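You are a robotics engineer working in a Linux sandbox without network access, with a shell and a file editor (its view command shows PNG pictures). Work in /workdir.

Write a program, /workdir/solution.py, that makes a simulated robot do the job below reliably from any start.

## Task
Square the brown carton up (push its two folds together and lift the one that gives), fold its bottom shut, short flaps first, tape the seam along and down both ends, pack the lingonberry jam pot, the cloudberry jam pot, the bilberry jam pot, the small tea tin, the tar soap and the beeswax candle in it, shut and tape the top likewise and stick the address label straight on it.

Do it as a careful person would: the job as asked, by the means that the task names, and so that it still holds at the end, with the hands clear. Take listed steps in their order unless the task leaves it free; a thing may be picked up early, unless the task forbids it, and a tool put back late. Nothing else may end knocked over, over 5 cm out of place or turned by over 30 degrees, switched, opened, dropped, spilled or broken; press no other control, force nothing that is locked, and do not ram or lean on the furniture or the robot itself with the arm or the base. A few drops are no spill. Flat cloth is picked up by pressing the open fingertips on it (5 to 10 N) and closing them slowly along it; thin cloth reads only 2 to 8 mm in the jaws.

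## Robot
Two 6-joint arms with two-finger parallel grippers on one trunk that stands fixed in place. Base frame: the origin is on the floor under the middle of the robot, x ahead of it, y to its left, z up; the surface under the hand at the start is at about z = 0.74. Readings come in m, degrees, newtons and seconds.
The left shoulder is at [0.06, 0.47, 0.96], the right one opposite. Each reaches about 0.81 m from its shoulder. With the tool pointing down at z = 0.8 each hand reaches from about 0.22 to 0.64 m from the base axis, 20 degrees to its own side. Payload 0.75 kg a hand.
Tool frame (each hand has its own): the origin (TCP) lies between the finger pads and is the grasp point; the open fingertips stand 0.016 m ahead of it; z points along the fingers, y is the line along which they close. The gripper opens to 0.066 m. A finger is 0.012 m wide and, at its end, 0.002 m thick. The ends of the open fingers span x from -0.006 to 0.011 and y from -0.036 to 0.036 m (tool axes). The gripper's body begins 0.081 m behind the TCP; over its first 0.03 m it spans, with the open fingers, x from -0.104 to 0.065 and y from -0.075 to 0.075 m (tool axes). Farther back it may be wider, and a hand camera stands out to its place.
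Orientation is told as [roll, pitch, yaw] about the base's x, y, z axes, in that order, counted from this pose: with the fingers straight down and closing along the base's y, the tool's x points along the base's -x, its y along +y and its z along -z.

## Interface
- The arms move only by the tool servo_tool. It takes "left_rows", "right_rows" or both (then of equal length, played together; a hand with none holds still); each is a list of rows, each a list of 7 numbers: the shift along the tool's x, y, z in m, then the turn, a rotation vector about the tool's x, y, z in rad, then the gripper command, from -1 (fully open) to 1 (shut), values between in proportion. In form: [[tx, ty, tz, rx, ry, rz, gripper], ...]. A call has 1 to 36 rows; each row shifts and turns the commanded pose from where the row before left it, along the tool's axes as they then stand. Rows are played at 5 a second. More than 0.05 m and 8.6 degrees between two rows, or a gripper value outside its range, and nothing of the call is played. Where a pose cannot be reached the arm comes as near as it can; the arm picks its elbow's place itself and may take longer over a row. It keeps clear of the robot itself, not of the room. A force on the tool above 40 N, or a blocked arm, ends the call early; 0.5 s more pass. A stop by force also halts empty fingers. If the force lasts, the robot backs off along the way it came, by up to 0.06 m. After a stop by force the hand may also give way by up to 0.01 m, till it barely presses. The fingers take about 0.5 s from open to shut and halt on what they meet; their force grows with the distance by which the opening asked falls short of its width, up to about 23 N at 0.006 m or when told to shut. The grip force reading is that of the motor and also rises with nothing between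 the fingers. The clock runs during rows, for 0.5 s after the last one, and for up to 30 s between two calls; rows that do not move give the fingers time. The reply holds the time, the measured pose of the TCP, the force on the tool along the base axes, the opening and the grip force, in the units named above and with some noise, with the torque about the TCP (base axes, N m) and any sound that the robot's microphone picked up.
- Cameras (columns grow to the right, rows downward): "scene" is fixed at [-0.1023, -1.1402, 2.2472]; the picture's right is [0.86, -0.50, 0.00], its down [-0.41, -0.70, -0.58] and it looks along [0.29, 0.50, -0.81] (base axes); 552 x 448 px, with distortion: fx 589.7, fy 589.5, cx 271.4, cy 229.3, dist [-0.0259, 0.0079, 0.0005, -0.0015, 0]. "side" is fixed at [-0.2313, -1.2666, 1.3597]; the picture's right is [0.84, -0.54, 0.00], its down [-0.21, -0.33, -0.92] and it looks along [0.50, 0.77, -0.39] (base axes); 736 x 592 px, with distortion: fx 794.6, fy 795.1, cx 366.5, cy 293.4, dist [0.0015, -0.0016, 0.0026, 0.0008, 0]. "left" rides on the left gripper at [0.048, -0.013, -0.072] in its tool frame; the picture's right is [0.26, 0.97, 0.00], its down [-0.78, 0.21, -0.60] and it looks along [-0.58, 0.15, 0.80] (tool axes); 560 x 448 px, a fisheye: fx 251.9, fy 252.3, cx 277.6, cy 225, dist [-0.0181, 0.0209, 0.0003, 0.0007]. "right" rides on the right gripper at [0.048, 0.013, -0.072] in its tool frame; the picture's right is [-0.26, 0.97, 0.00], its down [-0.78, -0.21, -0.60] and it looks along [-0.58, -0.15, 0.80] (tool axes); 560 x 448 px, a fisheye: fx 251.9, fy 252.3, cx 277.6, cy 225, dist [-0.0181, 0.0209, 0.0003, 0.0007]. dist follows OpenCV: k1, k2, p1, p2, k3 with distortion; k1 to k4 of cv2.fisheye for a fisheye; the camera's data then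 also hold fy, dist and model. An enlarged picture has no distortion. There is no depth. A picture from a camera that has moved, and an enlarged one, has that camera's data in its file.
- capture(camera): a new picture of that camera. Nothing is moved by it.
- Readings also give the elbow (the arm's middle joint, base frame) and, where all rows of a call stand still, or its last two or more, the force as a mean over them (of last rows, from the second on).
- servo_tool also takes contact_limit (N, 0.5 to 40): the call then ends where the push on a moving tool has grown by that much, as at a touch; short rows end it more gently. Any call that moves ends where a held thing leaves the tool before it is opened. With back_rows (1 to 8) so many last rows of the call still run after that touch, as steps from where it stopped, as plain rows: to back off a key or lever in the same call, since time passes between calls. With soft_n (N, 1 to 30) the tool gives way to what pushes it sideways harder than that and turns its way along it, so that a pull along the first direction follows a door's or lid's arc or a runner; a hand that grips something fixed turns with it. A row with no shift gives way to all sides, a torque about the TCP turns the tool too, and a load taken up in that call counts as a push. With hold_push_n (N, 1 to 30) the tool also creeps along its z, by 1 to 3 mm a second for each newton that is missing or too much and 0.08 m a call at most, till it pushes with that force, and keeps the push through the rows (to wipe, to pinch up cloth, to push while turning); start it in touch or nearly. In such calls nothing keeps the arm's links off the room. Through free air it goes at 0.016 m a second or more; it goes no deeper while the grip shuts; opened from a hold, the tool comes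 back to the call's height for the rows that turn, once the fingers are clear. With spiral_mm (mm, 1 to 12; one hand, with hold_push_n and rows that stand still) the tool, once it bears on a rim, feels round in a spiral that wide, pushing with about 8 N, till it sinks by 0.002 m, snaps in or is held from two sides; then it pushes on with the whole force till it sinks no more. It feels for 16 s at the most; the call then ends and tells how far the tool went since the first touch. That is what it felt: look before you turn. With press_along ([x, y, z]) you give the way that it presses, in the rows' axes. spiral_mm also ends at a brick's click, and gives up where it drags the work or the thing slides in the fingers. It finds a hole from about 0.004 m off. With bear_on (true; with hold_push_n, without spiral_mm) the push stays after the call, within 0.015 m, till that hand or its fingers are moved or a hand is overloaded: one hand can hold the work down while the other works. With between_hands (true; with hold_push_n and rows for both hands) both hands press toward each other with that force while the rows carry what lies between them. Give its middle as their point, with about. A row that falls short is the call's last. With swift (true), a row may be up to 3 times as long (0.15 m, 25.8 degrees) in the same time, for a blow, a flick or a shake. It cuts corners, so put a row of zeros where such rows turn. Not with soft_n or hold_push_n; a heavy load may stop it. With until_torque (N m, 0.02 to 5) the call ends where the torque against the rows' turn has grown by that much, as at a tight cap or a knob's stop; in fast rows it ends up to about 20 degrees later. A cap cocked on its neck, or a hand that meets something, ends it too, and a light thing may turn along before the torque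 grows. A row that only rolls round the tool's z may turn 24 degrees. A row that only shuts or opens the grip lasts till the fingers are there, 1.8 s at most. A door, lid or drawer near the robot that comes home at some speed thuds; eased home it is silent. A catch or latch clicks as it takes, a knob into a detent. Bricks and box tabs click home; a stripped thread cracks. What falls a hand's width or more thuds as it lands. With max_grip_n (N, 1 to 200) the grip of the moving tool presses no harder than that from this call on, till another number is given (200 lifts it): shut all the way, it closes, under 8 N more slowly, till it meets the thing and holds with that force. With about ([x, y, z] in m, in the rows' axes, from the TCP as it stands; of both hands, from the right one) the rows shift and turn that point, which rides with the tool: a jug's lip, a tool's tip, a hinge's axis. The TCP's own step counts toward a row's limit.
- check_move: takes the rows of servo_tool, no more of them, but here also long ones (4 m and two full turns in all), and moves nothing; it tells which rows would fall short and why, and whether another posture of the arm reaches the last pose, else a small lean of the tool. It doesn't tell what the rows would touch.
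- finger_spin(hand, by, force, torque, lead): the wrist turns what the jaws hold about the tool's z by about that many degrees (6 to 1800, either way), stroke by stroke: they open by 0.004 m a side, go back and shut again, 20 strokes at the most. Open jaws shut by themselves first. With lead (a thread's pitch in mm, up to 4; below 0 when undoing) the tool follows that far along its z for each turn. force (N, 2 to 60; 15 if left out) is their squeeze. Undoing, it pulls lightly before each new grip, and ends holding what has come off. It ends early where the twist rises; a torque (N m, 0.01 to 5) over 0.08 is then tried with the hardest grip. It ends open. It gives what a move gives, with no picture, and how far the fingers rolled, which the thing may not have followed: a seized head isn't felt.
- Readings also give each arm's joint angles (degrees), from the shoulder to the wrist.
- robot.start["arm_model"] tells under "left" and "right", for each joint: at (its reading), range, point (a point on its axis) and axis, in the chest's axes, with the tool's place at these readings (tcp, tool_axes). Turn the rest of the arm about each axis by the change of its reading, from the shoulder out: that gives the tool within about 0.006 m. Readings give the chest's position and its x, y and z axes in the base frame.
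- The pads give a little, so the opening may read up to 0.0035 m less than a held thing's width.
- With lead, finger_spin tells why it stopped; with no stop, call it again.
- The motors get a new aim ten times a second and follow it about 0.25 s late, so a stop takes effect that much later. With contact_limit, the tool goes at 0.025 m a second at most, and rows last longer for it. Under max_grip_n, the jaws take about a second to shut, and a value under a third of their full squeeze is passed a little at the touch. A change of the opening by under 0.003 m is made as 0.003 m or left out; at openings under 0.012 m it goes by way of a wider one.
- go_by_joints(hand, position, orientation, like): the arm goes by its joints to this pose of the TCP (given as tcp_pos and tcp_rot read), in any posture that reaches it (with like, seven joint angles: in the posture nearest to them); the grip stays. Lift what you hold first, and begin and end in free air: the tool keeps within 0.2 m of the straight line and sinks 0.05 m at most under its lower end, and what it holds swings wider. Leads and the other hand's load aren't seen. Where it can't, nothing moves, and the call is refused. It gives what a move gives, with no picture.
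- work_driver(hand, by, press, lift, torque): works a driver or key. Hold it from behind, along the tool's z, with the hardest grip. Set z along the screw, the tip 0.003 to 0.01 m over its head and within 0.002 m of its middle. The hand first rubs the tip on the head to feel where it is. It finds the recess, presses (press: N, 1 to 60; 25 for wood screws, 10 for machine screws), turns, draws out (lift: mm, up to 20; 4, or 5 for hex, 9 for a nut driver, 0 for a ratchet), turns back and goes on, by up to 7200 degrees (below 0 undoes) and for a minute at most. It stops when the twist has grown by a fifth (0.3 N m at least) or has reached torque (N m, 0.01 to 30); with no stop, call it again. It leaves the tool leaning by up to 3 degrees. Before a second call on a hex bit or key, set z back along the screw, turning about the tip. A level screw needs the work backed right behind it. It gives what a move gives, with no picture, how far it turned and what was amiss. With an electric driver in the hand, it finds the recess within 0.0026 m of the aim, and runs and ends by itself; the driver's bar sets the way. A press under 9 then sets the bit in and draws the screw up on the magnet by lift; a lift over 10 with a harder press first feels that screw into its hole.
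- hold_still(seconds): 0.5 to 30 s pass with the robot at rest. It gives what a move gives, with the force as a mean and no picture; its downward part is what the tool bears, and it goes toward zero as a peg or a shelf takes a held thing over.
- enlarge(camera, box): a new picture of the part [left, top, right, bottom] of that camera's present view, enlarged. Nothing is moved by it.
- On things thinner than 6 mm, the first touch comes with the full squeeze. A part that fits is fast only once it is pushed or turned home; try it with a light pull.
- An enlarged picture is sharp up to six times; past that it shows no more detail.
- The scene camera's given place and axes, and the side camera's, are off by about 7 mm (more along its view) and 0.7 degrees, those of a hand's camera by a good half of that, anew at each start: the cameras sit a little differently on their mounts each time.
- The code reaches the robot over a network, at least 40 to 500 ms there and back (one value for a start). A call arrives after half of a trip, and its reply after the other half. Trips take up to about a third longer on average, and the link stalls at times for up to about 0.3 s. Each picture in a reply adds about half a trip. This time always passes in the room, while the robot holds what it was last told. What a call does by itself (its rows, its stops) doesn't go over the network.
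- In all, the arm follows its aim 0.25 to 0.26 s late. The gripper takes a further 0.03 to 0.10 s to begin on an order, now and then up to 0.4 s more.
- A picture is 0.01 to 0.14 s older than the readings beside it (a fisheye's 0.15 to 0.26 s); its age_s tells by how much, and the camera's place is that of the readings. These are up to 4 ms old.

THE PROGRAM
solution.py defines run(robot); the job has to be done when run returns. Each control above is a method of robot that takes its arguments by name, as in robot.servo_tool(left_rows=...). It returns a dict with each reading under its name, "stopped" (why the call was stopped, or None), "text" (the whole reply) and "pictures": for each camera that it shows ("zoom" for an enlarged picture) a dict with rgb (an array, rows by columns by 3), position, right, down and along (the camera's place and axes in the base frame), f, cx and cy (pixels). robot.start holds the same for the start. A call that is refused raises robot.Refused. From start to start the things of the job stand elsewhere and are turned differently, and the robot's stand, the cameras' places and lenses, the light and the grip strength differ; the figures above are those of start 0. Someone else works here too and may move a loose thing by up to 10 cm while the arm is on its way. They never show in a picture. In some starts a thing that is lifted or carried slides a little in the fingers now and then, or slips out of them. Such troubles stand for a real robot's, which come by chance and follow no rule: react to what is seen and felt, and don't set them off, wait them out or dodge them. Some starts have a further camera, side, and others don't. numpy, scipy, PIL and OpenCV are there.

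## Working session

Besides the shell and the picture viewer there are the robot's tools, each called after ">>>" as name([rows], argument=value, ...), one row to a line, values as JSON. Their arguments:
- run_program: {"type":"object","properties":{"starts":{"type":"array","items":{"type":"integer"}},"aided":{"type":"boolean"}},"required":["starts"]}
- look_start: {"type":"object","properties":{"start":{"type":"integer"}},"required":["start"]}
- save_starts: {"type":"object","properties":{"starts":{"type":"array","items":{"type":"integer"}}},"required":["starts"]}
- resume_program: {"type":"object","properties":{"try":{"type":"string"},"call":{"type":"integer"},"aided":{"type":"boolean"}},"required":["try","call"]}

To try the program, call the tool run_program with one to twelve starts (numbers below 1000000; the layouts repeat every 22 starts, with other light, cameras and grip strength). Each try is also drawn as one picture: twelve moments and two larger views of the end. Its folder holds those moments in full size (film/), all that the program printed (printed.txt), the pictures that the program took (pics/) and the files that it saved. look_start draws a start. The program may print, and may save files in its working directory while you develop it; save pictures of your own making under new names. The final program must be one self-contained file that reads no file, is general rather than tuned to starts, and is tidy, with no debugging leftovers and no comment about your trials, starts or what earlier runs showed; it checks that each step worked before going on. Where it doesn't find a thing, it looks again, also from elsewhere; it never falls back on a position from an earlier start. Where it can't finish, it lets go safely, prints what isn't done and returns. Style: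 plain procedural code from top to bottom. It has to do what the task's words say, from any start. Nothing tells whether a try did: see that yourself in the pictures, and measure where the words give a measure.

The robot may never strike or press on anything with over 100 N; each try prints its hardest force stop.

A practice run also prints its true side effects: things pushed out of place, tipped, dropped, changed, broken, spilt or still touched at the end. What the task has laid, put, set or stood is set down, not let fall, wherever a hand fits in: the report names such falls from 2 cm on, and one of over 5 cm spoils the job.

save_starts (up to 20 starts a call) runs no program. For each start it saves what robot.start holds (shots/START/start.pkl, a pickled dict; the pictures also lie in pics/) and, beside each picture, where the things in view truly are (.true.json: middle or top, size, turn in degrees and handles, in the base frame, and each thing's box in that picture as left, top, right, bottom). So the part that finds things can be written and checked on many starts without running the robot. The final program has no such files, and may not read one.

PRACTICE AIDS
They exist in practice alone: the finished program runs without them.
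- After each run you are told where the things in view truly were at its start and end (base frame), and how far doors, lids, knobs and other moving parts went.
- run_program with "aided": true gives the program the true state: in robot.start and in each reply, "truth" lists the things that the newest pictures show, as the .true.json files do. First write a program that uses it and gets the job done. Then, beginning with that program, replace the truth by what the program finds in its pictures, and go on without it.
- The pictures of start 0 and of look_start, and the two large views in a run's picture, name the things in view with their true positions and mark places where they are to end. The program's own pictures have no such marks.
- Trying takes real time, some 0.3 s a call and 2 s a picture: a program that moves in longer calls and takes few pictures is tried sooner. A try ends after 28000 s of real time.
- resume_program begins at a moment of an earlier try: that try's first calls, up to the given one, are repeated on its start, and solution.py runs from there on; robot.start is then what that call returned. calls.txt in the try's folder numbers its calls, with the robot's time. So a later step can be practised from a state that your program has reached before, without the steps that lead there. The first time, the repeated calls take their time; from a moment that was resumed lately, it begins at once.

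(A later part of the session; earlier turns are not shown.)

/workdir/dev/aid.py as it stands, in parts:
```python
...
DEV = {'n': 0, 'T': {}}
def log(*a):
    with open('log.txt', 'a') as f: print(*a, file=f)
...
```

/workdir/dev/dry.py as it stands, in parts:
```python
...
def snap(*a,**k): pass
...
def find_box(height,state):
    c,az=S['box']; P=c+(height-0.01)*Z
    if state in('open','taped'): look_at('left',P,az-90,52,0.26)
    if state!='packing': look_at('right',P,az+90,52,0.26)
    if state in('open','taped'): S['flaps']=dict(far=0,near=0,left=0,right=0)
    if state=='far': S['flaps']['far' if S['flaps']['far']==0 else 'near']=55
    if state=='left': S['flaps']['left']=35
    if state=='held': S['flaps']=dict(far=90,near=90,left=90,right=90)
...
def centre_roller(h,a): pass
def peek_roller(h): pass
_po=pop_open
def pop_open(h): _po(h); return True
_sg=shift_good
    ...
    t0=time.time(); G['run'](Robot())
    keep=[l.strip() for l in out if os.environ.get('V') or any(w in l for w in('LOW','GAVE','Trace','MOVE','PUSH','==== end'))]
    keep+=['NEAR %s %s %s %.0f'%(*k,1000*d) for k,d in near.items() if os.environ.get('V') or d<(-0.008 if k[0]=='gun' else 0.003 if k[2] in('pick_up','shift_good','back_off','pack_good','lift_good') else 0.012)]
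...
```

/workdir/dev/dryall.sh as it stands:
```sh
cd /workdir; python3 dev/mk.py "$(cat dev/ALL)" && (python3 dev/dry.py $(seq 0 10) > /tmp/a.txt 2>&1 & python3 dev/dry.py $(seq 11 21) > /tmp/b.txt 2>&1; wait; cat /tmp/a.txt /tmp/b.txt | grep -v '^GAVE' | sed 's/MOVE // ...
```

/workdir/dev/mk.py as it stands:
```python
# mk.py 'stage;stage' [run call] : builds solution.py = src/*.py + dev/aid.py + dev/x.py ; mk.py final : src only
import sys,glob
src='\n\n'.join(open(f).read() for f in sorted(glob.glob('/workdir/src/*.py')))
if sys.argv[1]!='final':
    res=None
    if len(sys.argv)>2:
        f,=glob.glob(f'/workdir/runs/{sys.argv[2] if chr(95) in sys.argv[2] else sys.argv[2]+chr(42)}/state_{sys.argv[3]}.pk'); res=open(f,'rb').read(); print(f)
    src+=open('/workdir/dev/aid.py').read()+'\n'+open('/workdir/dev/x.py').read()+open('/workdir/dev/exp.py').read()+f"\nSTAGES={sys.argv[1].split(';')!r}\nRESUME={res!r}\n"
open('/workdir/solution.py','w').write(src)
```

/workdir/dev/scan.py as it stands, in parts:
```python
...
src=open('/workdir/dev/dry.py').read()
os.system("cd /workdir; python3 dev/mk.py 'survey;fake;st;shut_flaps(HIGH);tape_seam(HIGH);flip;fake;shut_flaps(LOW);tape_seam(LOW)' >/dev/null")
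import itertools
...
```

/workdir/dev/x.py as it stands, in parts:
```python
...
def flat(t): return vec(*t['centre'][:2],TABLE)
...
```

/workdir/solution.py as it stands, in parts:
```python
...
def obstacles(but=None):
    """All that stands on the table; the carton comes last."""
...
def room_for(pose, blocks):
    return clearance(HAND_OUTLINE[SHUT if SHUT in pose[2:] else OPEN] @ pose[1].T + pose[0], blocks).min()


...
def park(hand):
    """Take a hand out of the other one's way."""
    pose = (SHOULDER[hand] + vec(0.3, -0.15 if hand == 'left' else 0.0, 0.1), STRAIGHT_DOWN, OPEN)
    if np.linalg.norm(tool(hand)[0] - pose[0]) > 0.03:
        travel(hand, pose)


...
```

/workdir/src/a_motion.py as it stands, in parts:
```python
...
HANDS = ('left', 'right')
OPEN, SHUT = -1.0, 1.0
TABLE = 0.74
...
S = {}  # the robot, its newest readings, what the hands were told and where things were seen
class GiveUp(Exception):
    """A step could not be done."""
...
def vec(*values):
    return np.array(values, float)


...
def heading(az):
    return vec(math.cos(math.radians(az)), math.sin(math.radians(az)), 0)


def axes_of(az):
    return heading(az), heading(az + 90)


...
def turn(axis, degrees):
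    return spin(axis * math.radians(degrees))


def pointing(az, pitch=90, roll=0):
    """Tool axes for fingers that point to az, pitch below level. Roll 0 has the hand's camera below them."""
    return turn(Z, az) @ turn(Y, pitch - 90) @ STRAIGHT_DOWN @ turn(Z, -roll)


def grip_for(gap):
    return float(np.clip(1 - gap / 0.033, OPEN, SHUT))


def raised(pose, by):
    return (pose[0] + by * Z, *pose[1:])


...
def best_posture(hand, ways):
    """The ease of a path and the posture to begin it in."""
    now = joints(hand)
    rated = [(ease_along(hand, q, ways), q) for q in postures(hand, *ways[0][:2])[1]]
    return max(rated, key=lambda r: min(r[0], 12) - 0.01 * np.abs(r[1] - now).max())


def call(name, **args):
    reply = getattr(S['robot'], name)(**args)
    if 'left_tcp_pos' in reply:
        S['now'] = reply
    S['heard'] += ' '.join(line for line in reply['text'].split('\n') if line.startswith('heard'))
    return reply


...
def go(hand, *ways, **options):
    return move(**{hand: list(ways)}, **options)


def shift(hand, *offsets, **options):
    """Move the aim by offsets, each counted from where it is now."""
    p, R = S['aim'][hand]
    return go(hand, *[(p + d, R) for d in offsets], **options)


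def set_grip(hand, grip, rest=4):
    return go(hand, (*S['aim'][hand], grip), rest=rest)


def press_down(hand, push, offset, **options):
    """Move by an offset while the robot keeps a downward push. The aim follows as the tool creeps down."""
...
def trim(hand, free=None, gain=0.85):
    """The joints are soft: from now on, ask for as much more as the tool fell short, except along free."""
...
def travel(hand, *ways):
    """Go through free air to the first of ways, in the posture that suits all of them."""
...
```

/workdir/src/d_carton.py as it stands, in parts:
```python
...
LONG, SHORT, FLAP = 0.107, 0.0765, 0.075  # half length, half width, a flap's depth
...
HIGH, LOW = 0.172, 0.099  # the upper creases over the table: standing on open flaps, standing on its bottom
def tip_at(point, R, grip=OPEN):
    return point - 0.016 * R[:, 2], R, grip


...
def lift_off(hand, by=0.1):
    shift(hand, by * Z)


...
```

View /workdir/v/m.png

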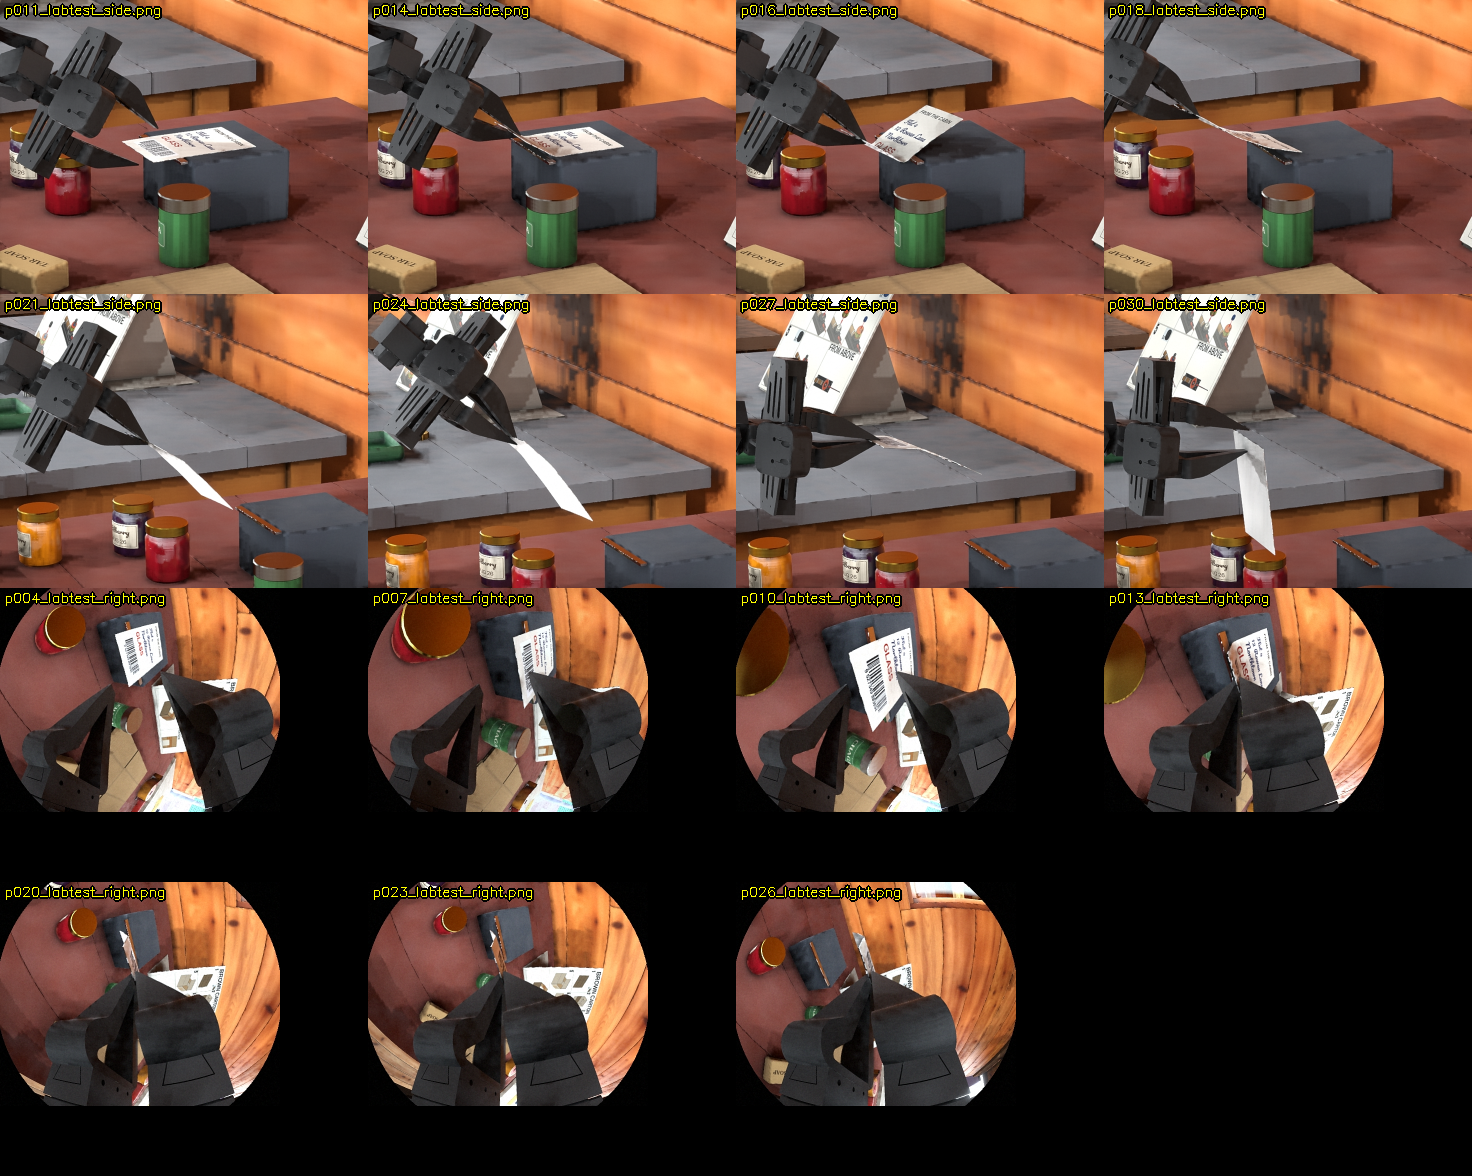

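```bash
cd /workdir; echo > dev/exp.py; cat > src/g_label.py <<'EOF'
# ---------------------------------------------------------------- labelling

LABEL_END, LABEL_HEIGHT, LABEL_HOLD = 0.057, 0.075, 0.016  # half its length, its height on the feeder, how deep it is pinched


def label_pose(point, az, hold, opening):
    """The fingertips at a point, one above the other, for a label that runs toward az."""
    pitch, swivel, roll = hold
    R = pointing(az, pitch, roll) @ turn(Y, swivel)
    return point - R @ vec(0.002, 0, 0.016), R, grip_for(opening)


def peeling_path(hold):
    middle, az = S['label']
    steps = ((-0.04, 0.1, 0.04), (-0.02, 0.0, 0.04), (LABEL_HOLD, 0.0, 0.04), (-0.005, 0.025, 0), (-0.04, 0.07, 0), (-0.06, 0.15, 0))
    return [label_pose(middle + (along - LABEL_END) * heading(az) + (LABEL_HEIGHT + up) * Z, az, hold, opening) for along, up, opening in steps]


def laying_path(hold):
    """The label's free end touches the lid first; the fingers then come down on an arc about it."""
    c, az = S['box']
    steps = ((-0.02, 0.13), (-0.02, 0.075), (-0.028, 0.048), (-0.036, 0.028), (LABEL_HOLD - LABEL_END, 0.012))
    return [label_pose(c + along * heading(az) + (LOW + up) * Z, az, hold, 0) for along, up in steps]


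def plan_label():
    """The hand and its hold that can both peel the label off its feeder and lay it on the box."""
    blocks, rated = obstacles(), []
    for hand in HANDS:
        for hold in ((pitch, swivel, roll) for pitch in (30, 38) for swivel in (0, 20, -20, 35, -35) for roll in (90, -90)):
            peel, lay = peeling_path(hold), laying_path(hold)
            room = min([room_for(pose, blocks[4:]) for pose in peel] + [room_for(pose, blocks[:-1]) for pose in lay])
            easy = best_posture(hand, peel + lay)[0] if room > 0.012 else 0
            if easy > 2:
                rated.append((min(room, 0.025) + 0.001 * min(easy, 12) - 0.0002 * (hold[0] + abs(hold[1])), hand, hold))
    return max(rated)[1:] if rated else None


def push_box_aside():
    """Push the shut box to the right, away from the label's feeder."""
    c, az = S['box']
    R = pointing(-90, 35)
    first, last = c + (SHORT + 0.03) * Y + 0.06 * Z, vec(c[0], -0.27 + SHORT, TABLE + 0.06)
    path = [tip_at(point, R) for point in (first + 0.11 * Z, first, last, last + 0.03 * Y, last + 0.05 * Y + 0.13 * Z)]
    park('right')
    travel('left', *path)
    go('left', path[1])
    trim('left')
    go('left', path[2], speed=0.06)
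    go('left', *path[3:])
    S['box'] = (vec(c[0], -0.27, TABLE), 0.0)


def smooth_label(hand):
    """Stroke the label down from its stuck end, along its middle and both sides."""
    c, az = S['box']
    e, f = axes_of(az)
    R = pointing(az + (-70 if hand == 'left' else 70), 55, 180)
    strokes = [[tip_at(c + along * e + across * f + (LOW + up) * Z, R, SHUT) for along, up in ((0.05, 0.05), (0.05, 0.01), (-0.055, 0.01))]
               for across in (0, 0.025, -0.025)]
    travel(hand, raised(strokes[0][0], 0.05), *strokes[0])
    for above, first, last in strokes:
        go(hand, above, first, speed=0.12)
        trim(hand)
        press_down(hand, 4, 0 * Z, rest=6)
        press_down(hand, 4, last[0] - first[0], speed=0.05)
        shift(hand, 0.06 * Z, rest=0)
        peek_label()
    lift_off(hand)


def stick_label():
    if plan_label() is None:
        push_box_aside()
        find_box(LOW, 'taped')
    plan = plan_label()
    if plan is None:
        raise GiveUp('the label is out of reach')
    hand, hold = plan
    log('label plan', plan)
    park('left' if hand == 'right' else 'right')
    peel, lay = peeling_path(hold), laying_path(hold)
    travel(hand, *peel, *lay)
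    go(hand, peel[1])
    trim(hand)
    find_label(hand)
    peel = peeling_path(hold)
    go(hand, peel[1], peel[2], speed=0.04)
    set_grip(hand, SHUT, rest=5)
    go(hand, *peel[3:], speed=0.05)
    go(hand, *lay[:2], speed=0.1)
    trim(hand)
    peek_label()
    go(hand, *lay[2:], speed=0.03)
    peek_label()
    press_down(hand, 3, 0 * Z, rest=7)
    peek_label()
    p, R = S['aim'][hand]
    e = heading(S['box'][1])
    go(hand, (p + 0.006 * Z, R, grip_for(0.012)), rest=4)
    peek_label()
    shift(hand, 0.004 * Z - 0.045 * e, speed=0.03)
    peek_label()
    lift_off(hand)
    smooth_label(hand)
EOF
cat >> dev/x.py <<'EOF'
def find_label(hand):
    call('capture',camera=hand)
    if 'address label' not in DEV['last']: snap(S['label'][0]+0.07*Z,0.2)
    t=DEV['T']['address label']; S['label']=(flat(t),t['yaw']+90)
def peek_label():
    call('capture',camera='scene'); snap(S['box'][0]+0.13*Z,0.25); t=DEV['T']['address label']; log('   LABEL',t['centre'],t['yaw'],t['tilt'],t['foot_top_z'],'address label' in DEV['last'])
EOF
sed -i 's/^def peek_roller(h): pass/def peek_roller(h): pass\ndef peek_label(): pass\ndef find_label(h): pass/' dev/dry.py; sed -i "s/'LOW','GAVE','Trace','MOVE','PUSH','==== end'/'LOW EASE','GAVE','Trace','MOVE','PUSH','==== end','label plan'/" dev/dry.py
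sed -i 's/tape_seam(LOW)/tape_seam(LOW);stick_label/' dev/ALL; sed -i "s/^def pop_open(h): _po(h); return True/def pop_open(h): _po(h); return True\n_tw=tape_wall\ndef tape_wall(*a): S['heard']='rip'; press_on_wall(*a)/" dev/dry.py; bash dev/dryall.sh | sed 's/GAVE WAY True .007 | //; s/cpu [0-9]* //' | cut -c1-260
```

```text
0 M6 P3 | GAVE UP the carton could not be brought within reach |  115 t218 22:49:51 | NEAR fix r place_carton
1 M8 P2 | label plan ('left', (30, 35, 90)) |  618 t1235 22:49:54 | E l lift_off -2
2 M8 P7 | GAVE UP the label is out of reach |  663 t1284 22:50:00 | NEAR fix r stand_up
3 M6 P2 | label plan ('left', (30, 35, 90)) |  592 t1184 22:50:03 | E l lift_off -2
4 M7 P2 | label plan ('left', (30, 35, 90)) |  603 t1204 22:50:07 | NEAR fix r stand_up 10 | E r back_off -4 | E l lift_off -2
5 M7 P3 | label plan ('right', (38, 0, 90)) |  631 t1262 22:50:18 | NEAR cloud r place_carton 9 | NEAR fix r place_carton 10 | NEAR fix r stand_up
6 M6 P2 | label plan ('left', (30, 35, 90)) |  595 t1190 22:50:25 | E r fold_over -4 | E l lift_off -2
7 M6 P1 | GAVE UP no way to move the beeswax candle |  404 t786
8 M7 P2 | label plan ('left', (30, 35, 90)) |  605 t1213 22:50:33 | NEAR lingo l pop_open 12 | E l lift_off -2
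9 M7 P2 | label plan ('left', (30, 20, 90)) |  605 t1210 22:50:37 | E l look_at -3 | E l smooth_label -10 | E l press_down -7
10 M8 P2 | label plan ('right', (30, 20, 90)) |  627 t1267
11 M8 P1 | label plan ('left', (30, 20, 90)) |  598 t1177 22:49:38 | NEAR small l turn_over 6 | E r fold_over -6 | E l smooth_label -5 | E l press_down -2
12 M7 P2 | label plan ('left', (30, -20, -90)) |  607 t1209 22:49:41 | NEAR lingo l pop_open 7 | E l look_at -6 | E l smooth_label -13 | E l press_down -10 | E l lift_off -2
13 M10 P2 | label plan ('right', (38, 20, 90)) |  652 t1312
14 M7 P1 | label plan ('left', (30, 35, 90)) |  590 t1177 22:49:48 | E l smooth_label -2 | E l lift_off -2
15 M8 P1 | label plan ('right', (30, 0, 90)) |  612 t1231 22:49:53 | E r take_gun -16 | E r swing_gun -16 | E r put_gun_back -8 | E l look_at -9 | E l push_box_aside -6
16 M7 P2 | label plan ('left', (30, 20, 90)) |  606 t1212 22:49:57 | E l smooth_label -5 | E l press_down -2
17 M7 P2 | label plan ('left', (38, 20, 90)) |  606 t1215 22:50:01 | E l lift_off -2
18 M6 P1 | GAVE UP no way to move the tar soap |  396 t773 22:50:04 | E r fold_over -5 | E l look_at -6
19 M6 P4 | label plan ('left', (30, 35, 90)) |  617 t1238 22:50:10 | NEAR fix r place_carton 1 | E l lift_off -2
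20 M8 P2 | label plan ('right', (38, 0, 90)) |  627 t1239 22:50:14 | NEAR fix r stand_up
21 M7 P2 | label plan ('right', (38, 0, 90)) |  614 t1227
```

```bash
cd /workdir && python3 dev/mk.py "$(cat dev/ALL)" && cat > dev/sum.sh <<'EOF'
#!/bin/bash
# sum.sh rundir [from] : key lines of a log
sed -n "/${2:-====}/,\$p" /workdir/runs/$1/log.txt | grep -v -E '^\[[0-9]+\] t' | grep -E '====|ROLLER|flaps |wall|top |cut|touch|box |!!|LOW E|GAVE|LABEL|label plan|tilt [1-9]|Error' | grep -v -E 'packing|heard' | sed -E "s/ +/ /g; s/\[ /[/g; s/ \]/]/g; s/([ [-])0\./\1./g; s/np.float64//g; s/(\.[0-9]{3})[0-9]+/\1/g; s/ \.74\]/]/; s/'(far|near|left|right)': //g; s/([0-9])\.[0-9]([,}])/\1\2/g; s/ [0-9:]{8}$//; s/ box \[.*\] [-0-9.]+$//; s/; the commanded.*//" | cut -c1-130 | tr '\n' '|' | sed 's/|====/\n==/g; s/| flaps//g'; echo
EOF
chmod +x dev/sum.sh
```

```text
(no output)
```

>>> run_program(starts=[14,13,11,9], aided=true)

```text
start 14: the program ran to its end; ended at 1157 s after 645 calls; force stops 0; side effects: none; picture: runs/083_start14/film.png
truly, at the start (base frame, m): brown carton middle [0.492, -0.179, 0.742], turned -90.0 degrees; lingonberry jam pot middle [0.463, 0.011, 0.771], turned -120.0 degrees; brown carton inside top [0.45, -0.179, 0.818], turned -90.0 degrees; cloudberry jam pot middle [0.335, 0.017, 0.771], turned -67.0 degrees; bilberry jam pot middle [0.496, 0.105, 0.771], turned -87.0 degrees; small tea tin middle [0.567, -0.004, 0.774], turned 1.0 degrees; tar soap middle [0.554, 0.266, 0.753], turned -61.0 degrees; beeswax candle middle [0.388, 0.128, 0.769], turned 46.0 degrees; address label middle [0.616, 0.113, 0.815], turned -100.0 degrees; brown carton back bottom flap middle [0.405, -0.328, 0.751], turned to 0.0 degrees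 (shut 90.0, open 0.0); brown carton front bottom flap middle [0.406, -0.178, 0.742], turned to 0.0 degrees (shut 90.0, open 0.0); brown carton left bottom flap middle [0.41, -0.148, 0.748], turned to 0.0 degrees (shut 90.0, open 0.0); brown carton back wall middle [0.491, -0.329, 0.751], turned to 178.0 degrees (shut 90.0, open 0.0); brown carton right bottom flap middle [0.409, -0.359, 0.744], turned to -0.0 degrees (shut 90.0, open 0.0); brown carton left wall middle [0.493, -0.149, 0.748], turned to 2.0 degrees (shut 90.0, open 0.0); brown carton right wall middle [0.491, -0.359, 0.744], turned to 2.0 degrees (shut 90.0, open 0.0)
truly, at the end (base frame, m): brown carton middle [0.369, -0.048, 0.79], turned 2.0 degrees; lingonberry jam pot middle [0.449, -0.159, 0.779], turned -165.0 degrees; brown carton inside top [0.372, -0.124, 0.748], turned 2.0 degrees; cloudberry jam pot middle [0.308, -0.165, 0.779], turned -4.0 degrees; bilberry jam pot middle [0.439, -0.087, 0.779], turned -5.0 degrees; small tea tin middle [0.296, -0.1, 0.781], turned 72.0 degrees; tar soap middle [0.369, -0.088, 0.756], turned -87.0 degrees; beeswax candle middle [0.374, -0.157, 0.772], turned -164.0 degrees; address label middle [0.616, 0.113, 0.815], turned -100.0 degrees; brown carton front top flap middle [0.369, -0.048, 0.876], turned to -0.0 degrees (shut 90.0, open 0.0); brown carton back top flap middle [0.381, -0.201, 0.876], turned to 0.6 degrees (shut 90.0, open 0.0); brown carton right top flap middle [0.448, -0.123, 0.851], turned to 63.4 degrees (shut 90.0, open 0.0); brown carton left top flap middle [0.269, -0.128, 0.872], turned to 0.3 degrees (shut 90.0, open 0.0); brown carton back wall middle [0.381, -0.201, 0.79], turned to 92.5 degrees (shut 90.0, open 0.0); brown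 carton right wall middle [0.482, -0.121, 0.79], turned to 87.5 degrees (shut 90.0, open 0.0); brown carton front bottom flap middle [0.371, -0.086, 0.742], turned to 90.0 degrees (shut 90.0, open 0.0)
truly, parts that move: brown carton back bottom flap turns from 90 (shut) to 0 (open) degrees: 0 at the start, -4.4 to 90.3 on the way, 90 at the end; brown carton front bottom flap turns from 90 (shut) to 0 (open) degrees: 0 at the start, -0.1 to 90.3 on the way, 90 at the end; brown carton left bottom flap turns from 90 (shut) to 0 (open) degrees: 0 at the start, 0 to 110 on the way, 89.7 at the end; brown carton back wall turns from 90 (shut) to 0 (open) degrees: 178 at the start, 45 to 178 on the way, 92.5 at the end; brown carton right bottom flap turns from 90 (shut) to 0 (open) degrees: -0 at the start, -0 to 111.8 on the way, 89.7 at the end; brown carton left wall turns from 90 (shut) to 0 (open) degrees: 2 at the start, 2 to 101.7 on the way, 87.5 at the end; brown carton right wall turns from 90 (shut) to 0 (open) degrees: 2 at the start, 2 to 135 on the way, 87.5 at the end; brown carton back top flap turns from 90 (shut) to 0 (open) degrees: 0 at the start, -2.6 to 2.7 on the way, 0.6 at the end
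GAVE UP shut_flaps(LOW) the flaps could not be shut

start 13: the program ran to its end; ended at 1251 s after 688 calls; force stops 1, the hardest at 40 N; side effects: none; picture: runs/083_start13/film.png
truly, at the start (base frame, m): brown carton middle [0.45, -0.375, 0.742], turned -90.0 degrees; lingonberry jam pot middle [0.498, -0.055, 0.771], turned 158.0 degrees; brown carton inside top [0.408, -0.375, 0.818], turned -90.0 degrees; cloudberry jam pot middle [0.388, 0.056, 0.771], turned -103.0 degrees; bilberry jam pot middle [0.495, 0.042, 0.771], turned -72.0 degrees; small tea tin middle [0.546, -0.231, 0.774], turned -142.0 degrees; tar soap middle [0.39, -0.226, 0.753], turned 114.0 degrees; beeswax candle middle [0.315, 0.055, 0.769], turned 166.0 degrees; address label middle [0.605, -0.12, 0.815], turned -90.0 degrees; brown carton left bottom flap middle [0.368, -0.345, 0.748], turned to 0.0 degrees (shut 90.0, open 0.0); brown carton front bottom flap middle [0.364, -0.375, 0.742], turned to 0.0 degrees (shut 90.0, open 0.0); brown carton left wall middle [0.45, -0.345, 0.748], turned to 2.0 degrees (shut 90.0, open 0.0); brown carton back bottom flap middle [0.364, -0.525, 0.751], turned to 0.0 degrees (shut 90.0, open 0.0); brown carton back wall middle [0.45, -0.525, 0.751], turned to 178.0 degrees (shut 90.0, open 0.0); brown carton left top flap middle [0.532, -0.345, 0.748], turned to 0.0 degrees (shut 90.0, open 0.0); brown carton right bottom flap middle [0.368, -0.555, 0.744], turned to -0.0 degrees (shut 90.0, open 0.0)
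truly, at the end (base frame, m): brown carton middle [0.361, -0.042, 0.79], turned 0.0 degrees; lingonberry jam pot middle [0.437, -0.15, 0.779], turned 84.0 degrees; brown carton inside top [0.361, -0.119, 0.748], turned 0.0 degrees; cloudberry jam pot middle [0.301, -0.158, 0.779], turned 65.0 degrees; bilberry jam pot middle [0.424, -0.088, 0.779], turned -5.0 degrees; small tea tin middle [0.283, -0.09, 0.781], turned -146.0 degrees; tar soap middle [0.356, -0.084, 0.757], turned 93.0 degrees; beeswax candle middle [0.368, -0.154, 0.772], turned -149.0 degrees; address label middle [0.605, -0.12, 0.815], turned -90.0 degrees; brown carton back top flap middle [0.367, -0.195, 0.876], turned to 1.1 degrees (shut 90.0, open 0.0); brown carton front top flap middle [0.361, -0.042, 0.876], turned to -0.5 degrees (shut 90.0, open 0.0); brown carton left top flap middle [0.257, -0.119, 0.872], turned to 0.0 degrees (shut 90.0, open 0.0); brown carton right top flap middle [0.437, -0.12, 0.852], turned to 62.6 degrees (shut 90.0, open 0.0); brown carton back wall middle [0.367, -0.196, 0.79], turned to 92.4 degrees (shut 90.0, open 0.0); brown carton left wall middle [0.257, -0.119, 0.79], turned to 87.6 degrees (shut 90.0, open 0.0); brown carton right wall middle [0.471, -0.119, 0.79], turned to 87.6 degrees (shut 90.0, open 0.0)
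truly, parts that move: brown carton left bottom flap turns from 90 (shut) to 0 (open) degrees: 0 at the start, 0 to 108.3 on the way, 89.7 at the end; brown carton front bottom flap turns from 90 (shut) to 0 (open) degrees: 0 at the start, 0 to 90.3 on the way, 89.9 at the end; brown carton left wall turns from 90 (shut) to 0 (open) degrees: 2 at the start, 2 to 102.3 on the way, 87.6 at the end; brown carton back bottom flap turns from 90 (shut) to 0 (open) degrees: 0 at the start, -5.8 to 90.3 on the way, 89.9 at the end; brown carton back wall turns from 90 (shut) to 0 (open) degrees: 178 at the start, 45 to 178 on the way, 92.4 at the end; brown carton left top flap turns from 90 (shut) to 0 (open) degrees: 0 at the start, 0 to 0 on the way, 0 at the end; brown carton right bottom flap turns from 90 (shut) to 0 (open) degrees: -0 at the start, -0.1 to 113.7 on the way, 89.7 at the end; brown carton right wall turns from 90 (shut) to 0 (open) degrees: 2 at the start, 2 to 135 on the way, 87.6 at the end
GAVE UP shut_flaps(LOW) the flaps could not be shut

start 11: the program ran to its end; ended at 928 s after 664 calls; force stops 6, the hardest at 49 N; side effects: parcel left is still touched; picture: runs/083_start11/film.png
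truly, at the start (base frame, m): brown carton middle [0.463, -0.125, 0.742], turned -96.0 degrees; lingonberry jam pot middle [0.582, 0.04, 0.771], turned -177.0 degrees; brown carton inside top [0.422, -0.121, 0.818], turned -96.0 degrees; cloudberry jam pot middle [0.36, 0.078, 0.771], turned 178.0 degrees; bilberry jam pot middle [0.352, 0.171, 0.771], turned 70.0 degrees; small tea tin middle [0.45, 0.185, 0.774], turned -1.0 degrees; tar soap middle [0.494, 0.282, 0.753], turned -86.0 degrees; beeswax candle middle [0.452, 0.042, 0.769], turned -46.0 degrees; address label middle [0.625, 0.159, 0.815], turned -93.0 degrees; brown carton left bottom flap middle [0.384, -0.087, 0.748], turned to 0.0 degrees (shut 90.0, open 0.0); brown carton front bottom flap middle [0.378, -0.117, 0.742], turned to 0.0 degrees (shut 90.0, open 0.0); brown carton left wall middle [0.466, -0.095, 0.748], turned to 2.0 degrees (shut 90.0, open 0.0); brown carton back bottom flap middle [0.363, -0.266, 0.751], turned to 0.0 degrees (shut 90.0, open 0.0); brown carton right bottom flap middle [0.364, -0.296, 0.744], turned to -0.0 degrees (shut 90.0, open 0.0); brown carton back wall middle [0.449, -0.274, 0.751], turned to 178.0 degrees (shut 90.0, open 0.0); brown carton right wall middle [0.446, -0.304, 0.744], turned to 2.0 degrees (shut 90.0, open 0.0)
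truly, at the end (base frame, m): brown carton middle [0.327, -0.093, 0.79], turned -23.0 degrees; lingonberry jam pot middle [0.356, -0.235, 0.779], turned 11.0 degrees; brown carton inside top [0.297, -0.164, 0.748], turned -23.0 degrees; cloudberry jam pot middle [0.219, -0.171, 0.779], turned -168.0 degrees; bilberry jam pot middle [0.375, -0.163, 0.779], turned 94.0 degrees; small tea tin middle [0.245, -0.105, 0.781], turned 76.0 degrees; tar soap middle [0.313, -0.129, 0.756], turned -114.0 degrees; beeswax candle middle [0.289, -0.198, 0.772], turned -53.0 degrees; address label middle [0.625, 0.159, 0.815], turned -93.0 degrees; brown carton back top flap middle [0.274, -0.234, 0.876], turned to 4.8 degrees (shut 90.0, open 0.0); brown carton front top flap middle [0.327, -0.094, 0.876], turned to 0.2 degrees (shut 90.0, open 0.0); brown carton right top flap middle [0.397, -0.207, 0.872], turned to 1.5 degrees (shut 90.0, open 0.0); brown carton left top flap middle [0.202, -0.123, 0.872], turned to 0.3 degrees (shut 90.0, open 0.0); brown carton back wall middle [0.272, -0.237, 0.79], turned to 92.6 degrees (shut 90.0, open 0.0); brown carton right wall middle [0.398, -0.208, 0.79], turned to 87.4 degrees (shut 90.0, open 0.0); brown carton left wall middle [0.202, -0.123, 0.79], turned to 87.4 degrees (shut 90.0, open 0.0)
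truly, parts that move: brown carton left bottom flap turns from 90 (shut) to 0 (open) degrees: 0 at the start, 0 to 109.8 on the way, 89.7 at the end; brown carton front bottom flap turns from 90 (shut) to 0 (open) degrees: 0 at the start, -5.7 to 90.3 on the way, 90 at the end; brown carton left wall turns from 90 (shut) to 0 (open) degrees: 2 at the start, 2 to 100.3 on the way, 87.4 at the end; brown carton back bottom flap turns from 90 (shut) to 0 (open) degrees: 0 at the start, -4.2 to 90.3 on the way, 90 at the end; brown carton right bottom flap turns from 90 (shut) to 0 (open) degrees: -0 at the start, -0 to 108.8 on the way, 89.7 at the end; brown carton back wall turns from 90 (shut) to 0 (open) degrees: 178 at the start, 45 to 178 on the way, 92.6 at the end; brown carton right wall turns from 90 (shut) to 0 (open) degrees: 2 at the start, 2 to 135 on the way, 87.4 at the end; brown carton left top flap turns from 90 (shut) to 0 (open) degrees: 0 at the start, 0 to 0.4 on the way, 0.3 at the end
GAVE UP shut_flaps(LOW) the flaps could not be shut

start 9: the program ran to its end; ended at 707 s after 538 calls; force stops 2, the hardest at 40 N; side effects: none; picture: runs/083_start9/film.png
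truly, at the start (base frame, m): brown carton middle [0.448, -0.206, 0.742], turned -69.0 degrees; lingonberry jam pot middle [0.614, -0.046, 0.771], turned -141.0 degrees; brown carton inside top [0.409, -0.222, 0.818], turned -69.0 degrees; cloudberry jam pot middle [0.404, 0.085, 0.771], turned 140.0 degrees; bilberry jam pot middle [0.515, 0.242, 0.771], turned -14.0 degrees; small tea tin middle [0.416, 0.276, 0.774], turned -126.0 degrees; tar soap middle [0.399, -0.024, 0.753], turned -167.0 degrees; beeswax candle middle [0.315, 0.12, 0.769], turned 53.0 degrees; address label middle [0.643, 0.073, 0.815], turned -79.0 degrees; brown carton left bottom flap middle [0.36, -0.208, 0.748], turned to 0.0 degrees (shut 90.0, open 0.0); brown carton front bottom flap middle [0.367, -0.238, 0.742], turned to 0.0 degrees (shut 90.0, open 0.0); brown carton left wall middle [0.437, -0.178, 0.748], turned to 2.0 degrees (shut 90.0, open 0.0); brown carton left top flap middle [0.514, -0.148, 0.748], turned to 0.0 degrees (shut 90.0, open 0.0); brown carton front top flap middle [0.528, -0.175, 0.742], turned to 0.0 degrees (shut 90.0, open 0.0); brown carton back bottom flap middle [0.422, -0.377, 0.751], turned to 0.0 degrees (shut 90.0, open 0.0); brown carton back wall middle [0.502, -0.346, 0.751], turned to 178.0 degrees (shut 90.0, open 0.0)
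truly, at the end (base frame, m): brown carton middle [0.366, -0.032, 0.78], turned -24.0 degrees; lingonberry jam pot middle [0.614, -0.046, 0.771], turned -141.0 degrees; brown carton inside top [0.331, -0.112, 0.792], turned -24.0 degrees; cloudberry jam pot middle [0.402, -0.696, 0.771], turned 156.0 degrees; bilberry jam pot middle [0.515, 0.242, 0.771], turned -14.0 degrees; small tea tin middle [0.416, 0.276, 0.774], turned -126.0 degrees; tar soap middle [0.501, -0.723, 0.753], turned 166.0 degrees; beeswax candle middle [0.312, -0.657, 0.769], turned 55.0 degrees; address label middle [0.643, 0.073, 0.815], turned -79.0 degrees; brown carton back top flap middle [0.332, -0.094, 0.939], turned to 4.2 degrees (shut 90.0, open 0.0); brown carton right top flap middle [0.456, -0.086, 0.892], turned to -0.0 degrees (shut 90.0, open 0.0); brown carton front top flap middle [0.387, 0.014, 0.85], turned to 1.1 degrees (shut 90.0, open 0.0); brown carton left top flap middle [0.261, 0.001, 0.892], turned to -0.0 degrees (shut 90.0, open 0.0); brown carton back wall middle [0.311, -0.143, 0.872], turned to 87.9 degrees (shut 90.0, open 0.0); brown carton right wall middle [0.436, -0.131, 0.826], turned to 92.1 degrees (shut 90.0, open 0.0); brown carton left wall middle [0.241, -0.044, 0.826], turned to 92.1 degrees (shut 90.0, open 0.0)
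truly, parts that move: brown carton left bottom flap turns from 90 (shut) to 0 (open) degrees: 0 at the start, 0 to 106.7 on the way, 88.7 at the end; brown carton front bottom flap turns from 90 (shut) to 0 (open) degrees: 0 at the start, -0.5 to 90.3 on the way, 60 at the end; brown carton left wall turns from 90 (shut) to 0 (open) degrees: 2 at the start, 2 to 98.9 on the way, 92.1 at the end; brown carton left top flap turns from 90 (shut) to 0 (open) degrees: 0 at the start, 0 to 0 on the way, -0 at the end; brown carton front top flap turns from 90 (shut) to 0 (open) degrees: 0 at the start, -4.1 to 1.3 on the way, 1.1 at the end; brown carton back bottom flap turns from 90 (shut) to 0 (open) degrees: 0 at the start, -7.4 to 90.4 on the way, 51.7 at the end; brown carton back wall turns from 90 (shut) to 0 (open) degrees: 178 at the start, 45 to 178 on the way, 87.9 at the end; brown carton right bottom flap turns from 90 (shut) to 0 (open) degrees: -0 at the start, -0 to 113.5 on the way, 88.9 at the end
GAVE UP flip box tipped
```

```bash
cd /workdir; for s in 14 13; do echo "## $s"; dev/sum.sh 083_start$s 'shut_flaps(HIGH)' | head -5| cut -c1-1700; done
```

```text
## 14
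==== shut_flaps(HIGH) 168 t293| box far [.382 -.126] 1.0 {57, -.0, .0, .3}| box far [.384 -.124] 1.0 {57, 55, -.1, .3}| box left [.384 -.126] 1.0 {88, 82, 36, -1}| box left [.385 -.128] .0 {88, 84, 46, -1}| box held [.385 -.13] .0 {90, 90, 90, 90}
== tape_seam(HIGH) 234 t418| ROLLER true [15. -41. -1.] lean 14 tilt 90 yaw 11 read 4 11|touch -.001| ROLLER true [154. -3. -35.] lean 23 tilt 88 yaw 10 read 146 -25| ROLLER true [126. -4. -33.] lean 28 tilt 87 yaw 10 read 101 -27|wall 1 False 0 0| ROLLER true [151. 1. -45.] lean 22 tilt 89 yaw 7 read 141 -34| ROLLER true [129. -5. -41.] lean 29 tilt 88 yaw 6 read 100 -35|wall 1 False .01 0| ROLLER true [154. 16. -42.] lean 22 tilt 90 yaw 5 read 143 -29| ROLLER true [124. 11. -34.] lean 29 tilt 89 yaw 5 read 97 -25|wall 1 False 0 .013| ROLLER true [157. -3. -39.] lean 23 tilt 92 yaw 6 read 145 -24| ROLLER true [125. -12. -37.] lean 29 tilt 91 yaw 3 read 95 -26|wall 1 False 0 -.026| ROLLER true [155. 11. -36.] lean 23 tilt 93 yaw 1 read 142 -19| ROLLER true [122. 3. -30.] lean 29 tilt 92 yaw 2 read 93 -18|wall 1 False -.008 .013|wall at -.014|top 3| ROLLER true [28. 8. -.] lean 13 tilt 91 yaw 1 read 16 20|top 0| ROLLER true [-58. -33. -.] lean 19 tilt 89 yaw 8 read -90 18| ROLLER true [-142. 7. -33.] lean 61 tilt 89 yaw 11 read -144 -15| ROLLER true [-123. 9. -43.] lean 58 tilt 92 yaw 9 read -120 -19|wall -1 True 0 0|cut 16 
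== flip 383 t663| box taped [.392 -.128] -5.0 {90, 90, 90, 90}| box open [.374 -.153] -4.0 {.3, .7, .9, .0}| box open [.364 -.252] 4.0 {.3, .7, .3, -.0}
== pack 438 t764 {.3, .7, .3, -.0} {.3, .7, .3, -.0} {.3, .7, .3, -.0} {.3, .7, .3, -.0} {.3, .7, -1, -.0}|[571] !! ['stopped in row 4 (right hand): the held thing left the tool {.3, .7, -1, -.0} {.3, .7, -1, -.0}
== rebox 590 t1044| box open [.372 -.127] 2.0 {.3, .7, 1, -.0}
## 13
==== shut_flaps(HIGH) 219 t385| box far [.359 -.118] -1.0 {56, -.1, .1, .6}| box far [.359 -.118] .0 {56, 56, .1, .6}| box left [.359 -.122] .0 {88, 80, 31, .6}| box left [.36 -.126] -2.0 {88, 84, 45, -1}| box held [.36 -.127] -2.0 {90, 90, 89, 90}
== tape_seam(HIGH) 285 t509| ROLLER true [9. -26. 1.] lean 13 tilt 94 yaw 3 read 2 16|touch .004| ROLLER true [150. -2. -37.] lean 23 tilt 93 yaw 4 read 146 -21| ROLLER true [120. -6. -32.] lean 26 tilt 93 yaw 3 read 106 -20|wall 1 False 0 0| ROLLER true [148. . -44.] lean 22 tilt 94 yaw 2 read 139 -28| ROLLER true [125. -7. -42.] lean 27 tilt 93 yaw 2 read 104 -30|wall 1 False .01 0| ROLLER true [152. 8. -48.] lean 21 tilt 93 yaw 2 read 141 -32| ROLLER true [121. 2. -34.] lean 27 tilt 93 yaw 1 read 101 -20|wall 1 False 0 .013| ROLLER true [152. -22. -37.] lean 22 tilt 94 yaw -0 read 141 -19| ROLLER true [119. -29. -35.] lean 27 tilt 93 yaw -1 read 96 -21|wall 1 False 0 -.026| ROLLER true [154. -11. -34.] lean 22 tilt 94 yaw -1 read 142 -14| ROLLER true [120. -15. -29.] lean 27 tilt 93 yaw -1 read 96 -13|wall 1 False -.008 .013|wall at -.011|top 3| ROLLER true [29. 1. 1.] lean 11 tilt 94 yaw -2 read 15 23|top 0| ROLLER true [-60. -40. 1.] lean 16 tilt 93 yaw 6 read -84 22| ROLLER true [-166. -6. -14.] lean 65 tilt 89 yaw 4 read -143 -10| ROLLER true [-122. -. -18.] lean 63 tilt 88 yaw 5 read -97 -8|wall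 -1 True 0 0
== flip 436 t754| box taped [.386 -.126] -6.0 {90, 90, 89, 90}| box open [.349 -.188] -10.0 {.0, -.0, 1, .6}| box open [.366 -.25] 2.0 {.0, -.0, .2, .6}
== pack 491 t856 {.0, -.0, .2, .6} {.0, -.0, .2, .6} {.0, -.0, .2, .6} {.0, -.0, .2, .6} {.0, -.0, .2, -.5} {.0, -.0, .2, -.5}
== rebox 633 t1138| box open [.36 -.123] .0 {.0, -.0, 1, -.5}
```

```bash
cd /workdir && for s in 11 9; do echo "## $s"; dev/sum.sh 083_start$s 'shut_flaps(HIGH)' | head -6| cut -c1-2300; done
```

```text
## 11
==== shut_flaps(HIGH) 183 t247| box far [.398 -.122] -2.0 {56, .5, .0, -1}| box far [.398 -.123] -2.0 {53, 55, .0, -1}| box left [.394 -.126] -3.0 {88, 81, 34, -1}| box left [.394 -.126] -3.0 {88, 84, 45, -1}| box held [.394 -.126] -3.0 {90, 90, 89, 90}
== tape_seam(HIGH) 249 t347| ROLLER true [-3. -18. 1.] lean 9 tilt 97 yaw 1 read 3 12|touch .000| ROLLER true [139. -2. -37.] lean 19 tilt 96 yaw 3 read 145 -25| ROLLER true [121. -9. -37.] lean 21 tilt 95 yaw 4 read 122 -24|wall 1 True 0 0|wall at .014|top 3| ROLLER true [9. 3. 1.] lean 8 tilt 96 yaw 2 read 14 13|top 0| ROLLER true [-101. -41. .] lean 9 tilt 95 yaw 9 read -104 13| ROLLER true [-165. -6. -22.] lean 62 tilt 93 yaw 8 read -142 -15| ROLLER true [-124. . -41.] lean 55 tilt 96 yaw 6 read -87 -16|wall -1 False 0 0| ROLLER true [-179. -6. -45.] lean 56 tilt 95 yaw 7 read -145 -21| ROLLER true [-122. 4. -50.] lean 55 tilt 96 yaw 6 read -86 -26|wall -1 False .01 0| ROLLER true [-178. 5. -37.] lean 56 tilt 95 yaw 6 read -141 -12| ROLLER true [-123. 12. -40.] lean 56 tilt 97 yaw 5 read -88 -16|wall -1 False 0 .013| ROLLER true [-172. -27. -36.] lean 57 tilt 96 yaw 5 read -142 -11| ROLLER true [-124. -14. -42.] lean 55 tilt 98 yaw 4 read -91 -16|wall -1 False 0 -.026| ROLLER true [-175. -18. -30.] lean 57 tilt 97 yaw 2 read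 -142 -4| ROLLER true [-122. -7. -32.] lean 56 tilt 97 yaw 3 read -90 -7|wall -1 True -.008 .013|cut 16 
== flip 399 t527| box taped [.424 -.134] -9.0 {90, 90, 89, 90}| box open [.43 -.094] -6.0 {.3, .0, 4, .2}| box open [.38 -.248] -2.0 {.3, .0, 4, .2}
== pack 453 t608 {.3, .0, 4, .2} {.3, .0, 4, .2} {.3, .0, 4, .2} {.3, .0, 4, .2} {.3, .0, 2, .2} {.3, .0, 2, .2}
== rebox 611 t846| box open [.386 -.126] -4.0 {.3, .0, 5, .2}
== shut_flaps(LOW) 626 t867|[630] !! ['stopped in row 22 (right hand): the force on the tool passed its limit at 49 N (the readings are from after the stop)| box far [.334 -.128] -4.0 {.3, 1, 5, .2}|[640] !! ['stopped in row 20 (right hand): the force on the tool passed its limit at 48 N (the readings are from after the stop)| box far [.286 -.128] -5.0 {.3, 1, 5, .2}|[650] !! ['stopped in row 15 (right hand): the force on the tool passed its limit at 40 N (the readings are from after the stop)|[651] !! ['stopped in row 8 (right hand): the force on the tool passed its limit at 47 N (the readings are from after the stop)| box far [.3 -.165] -23.0 {.3, 1, 4, .2}|[659] !! ['stopped in row 17 (right hand): the force on the tool passed its limit at 40 N (the readings are from after the stop)|[660] !! ['stopped in row 7 (right hand): the force on the tool passed its limit at 49 N (the readings are from after the stop)| box far [.3 -.165] -23.0 {.3, 1, 4, .2}|GAVE UP the flaps could not be shut
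## 9
==== shut_flaps(HIGH) 205 t282| box far [.388 -.12] 6.0 {54, -.0, .6, 1}| box far [.388 -.12] 7.0 {54, 54, .6, 1}| box left [.388 -.124] 6.0 {88, 81, 32, 1}| box left [.389 -.13] 5.0 {88, 84, 44, -1}| box held [.39 -.141] 5.0 {90, 90, 89, 90}
== tape_seam(HIGH) 272 t386| ROLLER true [16. -27. -1.] lean 15 tilt 92 yaw 6 read 3 21|touch .008| ROLLER true [155. 1. -35.] lean 24 tilt 91 yaw 5 read 144 -16| ROLLER true [123. -4. -30.] lean 28 tilt 90 yaw 6 read 100 -15|wall 1 False 0 0| ROLLER true [155. -2. -46.] lean 24 tilt 90 yaw 5 read 143 -26| ROLLER true [126. -7. -40.] lean 30 tilt 89 yaw 4 read 96 -26|wall 1 False .01 0| ROLLER true [156. -6. -46.] lean 23 tilt 85 yaw 3 read 142 -27| ROLLER true [122. -11. -30.] lean 29 tilt 84 yaw 5 read 98 -14|wall 1 False 0 .013| ROLLER true [154. -28. -41.] lean 23 tilt 86 yaw 3 read 140 -20| ROLLER true [124. -36. -30.] lean 30 tilt 85 yaw 4 read 95 -15|wall 1 False 0 -.026| ROLLER true [160. -23. -29.] lean 24 tilt 84 yaw 1 read 142 -9| ROLLER true [121. -33. -23.] lean 29 tilt 82 yaw 4 read 97 -7|wall 1 False -.008 .013|wall at -.010|top 1| ROLLER true [31. -14. .] lean 13 tilt 85 yaw 2 read 14 25|top 0| ROLLER true [-75. -61. .] lean 14 tilt 85 yaw 11 read -105 24| ROLLER true [-141. -31. 5.] lean 67 tilt 88 yaw 15 read -145 -6| ROLLER true [-72. -22. 2.] lean 67 tilt 86 yaw 14 read -77 -6|wall -1 False 0 0| ROLLER true [-139. -31. -4.] lean 67 tilt 88 yaw 15 read -142 -15| ROLLER true [-74. -20. -1.] lean 69 tilt 86 yaw 15 read -78 -12|wall -1 False .01 0| ROLLER true [-144. -20. -.] lean 66 tilt 88 yaw 15 read -147 -12| ROLLER true [-95. -18. 1.] lean 67 tilt 86 yaw 13 read -97 -8|wall -1 False 0 .013| ROLLER true [-137. -49. 5.] lean 67 tilt 88 yaw 13 read -143 -5| ROLLER true [-70. -37. 2.] lean 67 tilt 86 yaw 14 read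 -76 -6|wall -1 False 0 -.026| ROLLER true [-139. -34. 13.] lean 67 tilt 88 yaw 13 read -143 2| ROLLER true [-72. -29. 12.] lean 68 tilt 86 yaw 12 read -77 3|wall -1 False -.008 .013|cut 16 
== flip 498 t649| box taped [.384 -.074] -17.0 {88, 88, 52, 53}| LOW EASE (travel) -1 right turn_over:1160| LOW EASE -3 right both:1152| LOW EASE -3 right both:1152| LOW EASE -1 right both:1152| box open [.338 -.088] -24.0 {-.0, -.0, 4, 1}|GAVE UP box tipped
== end 538 t707|
```

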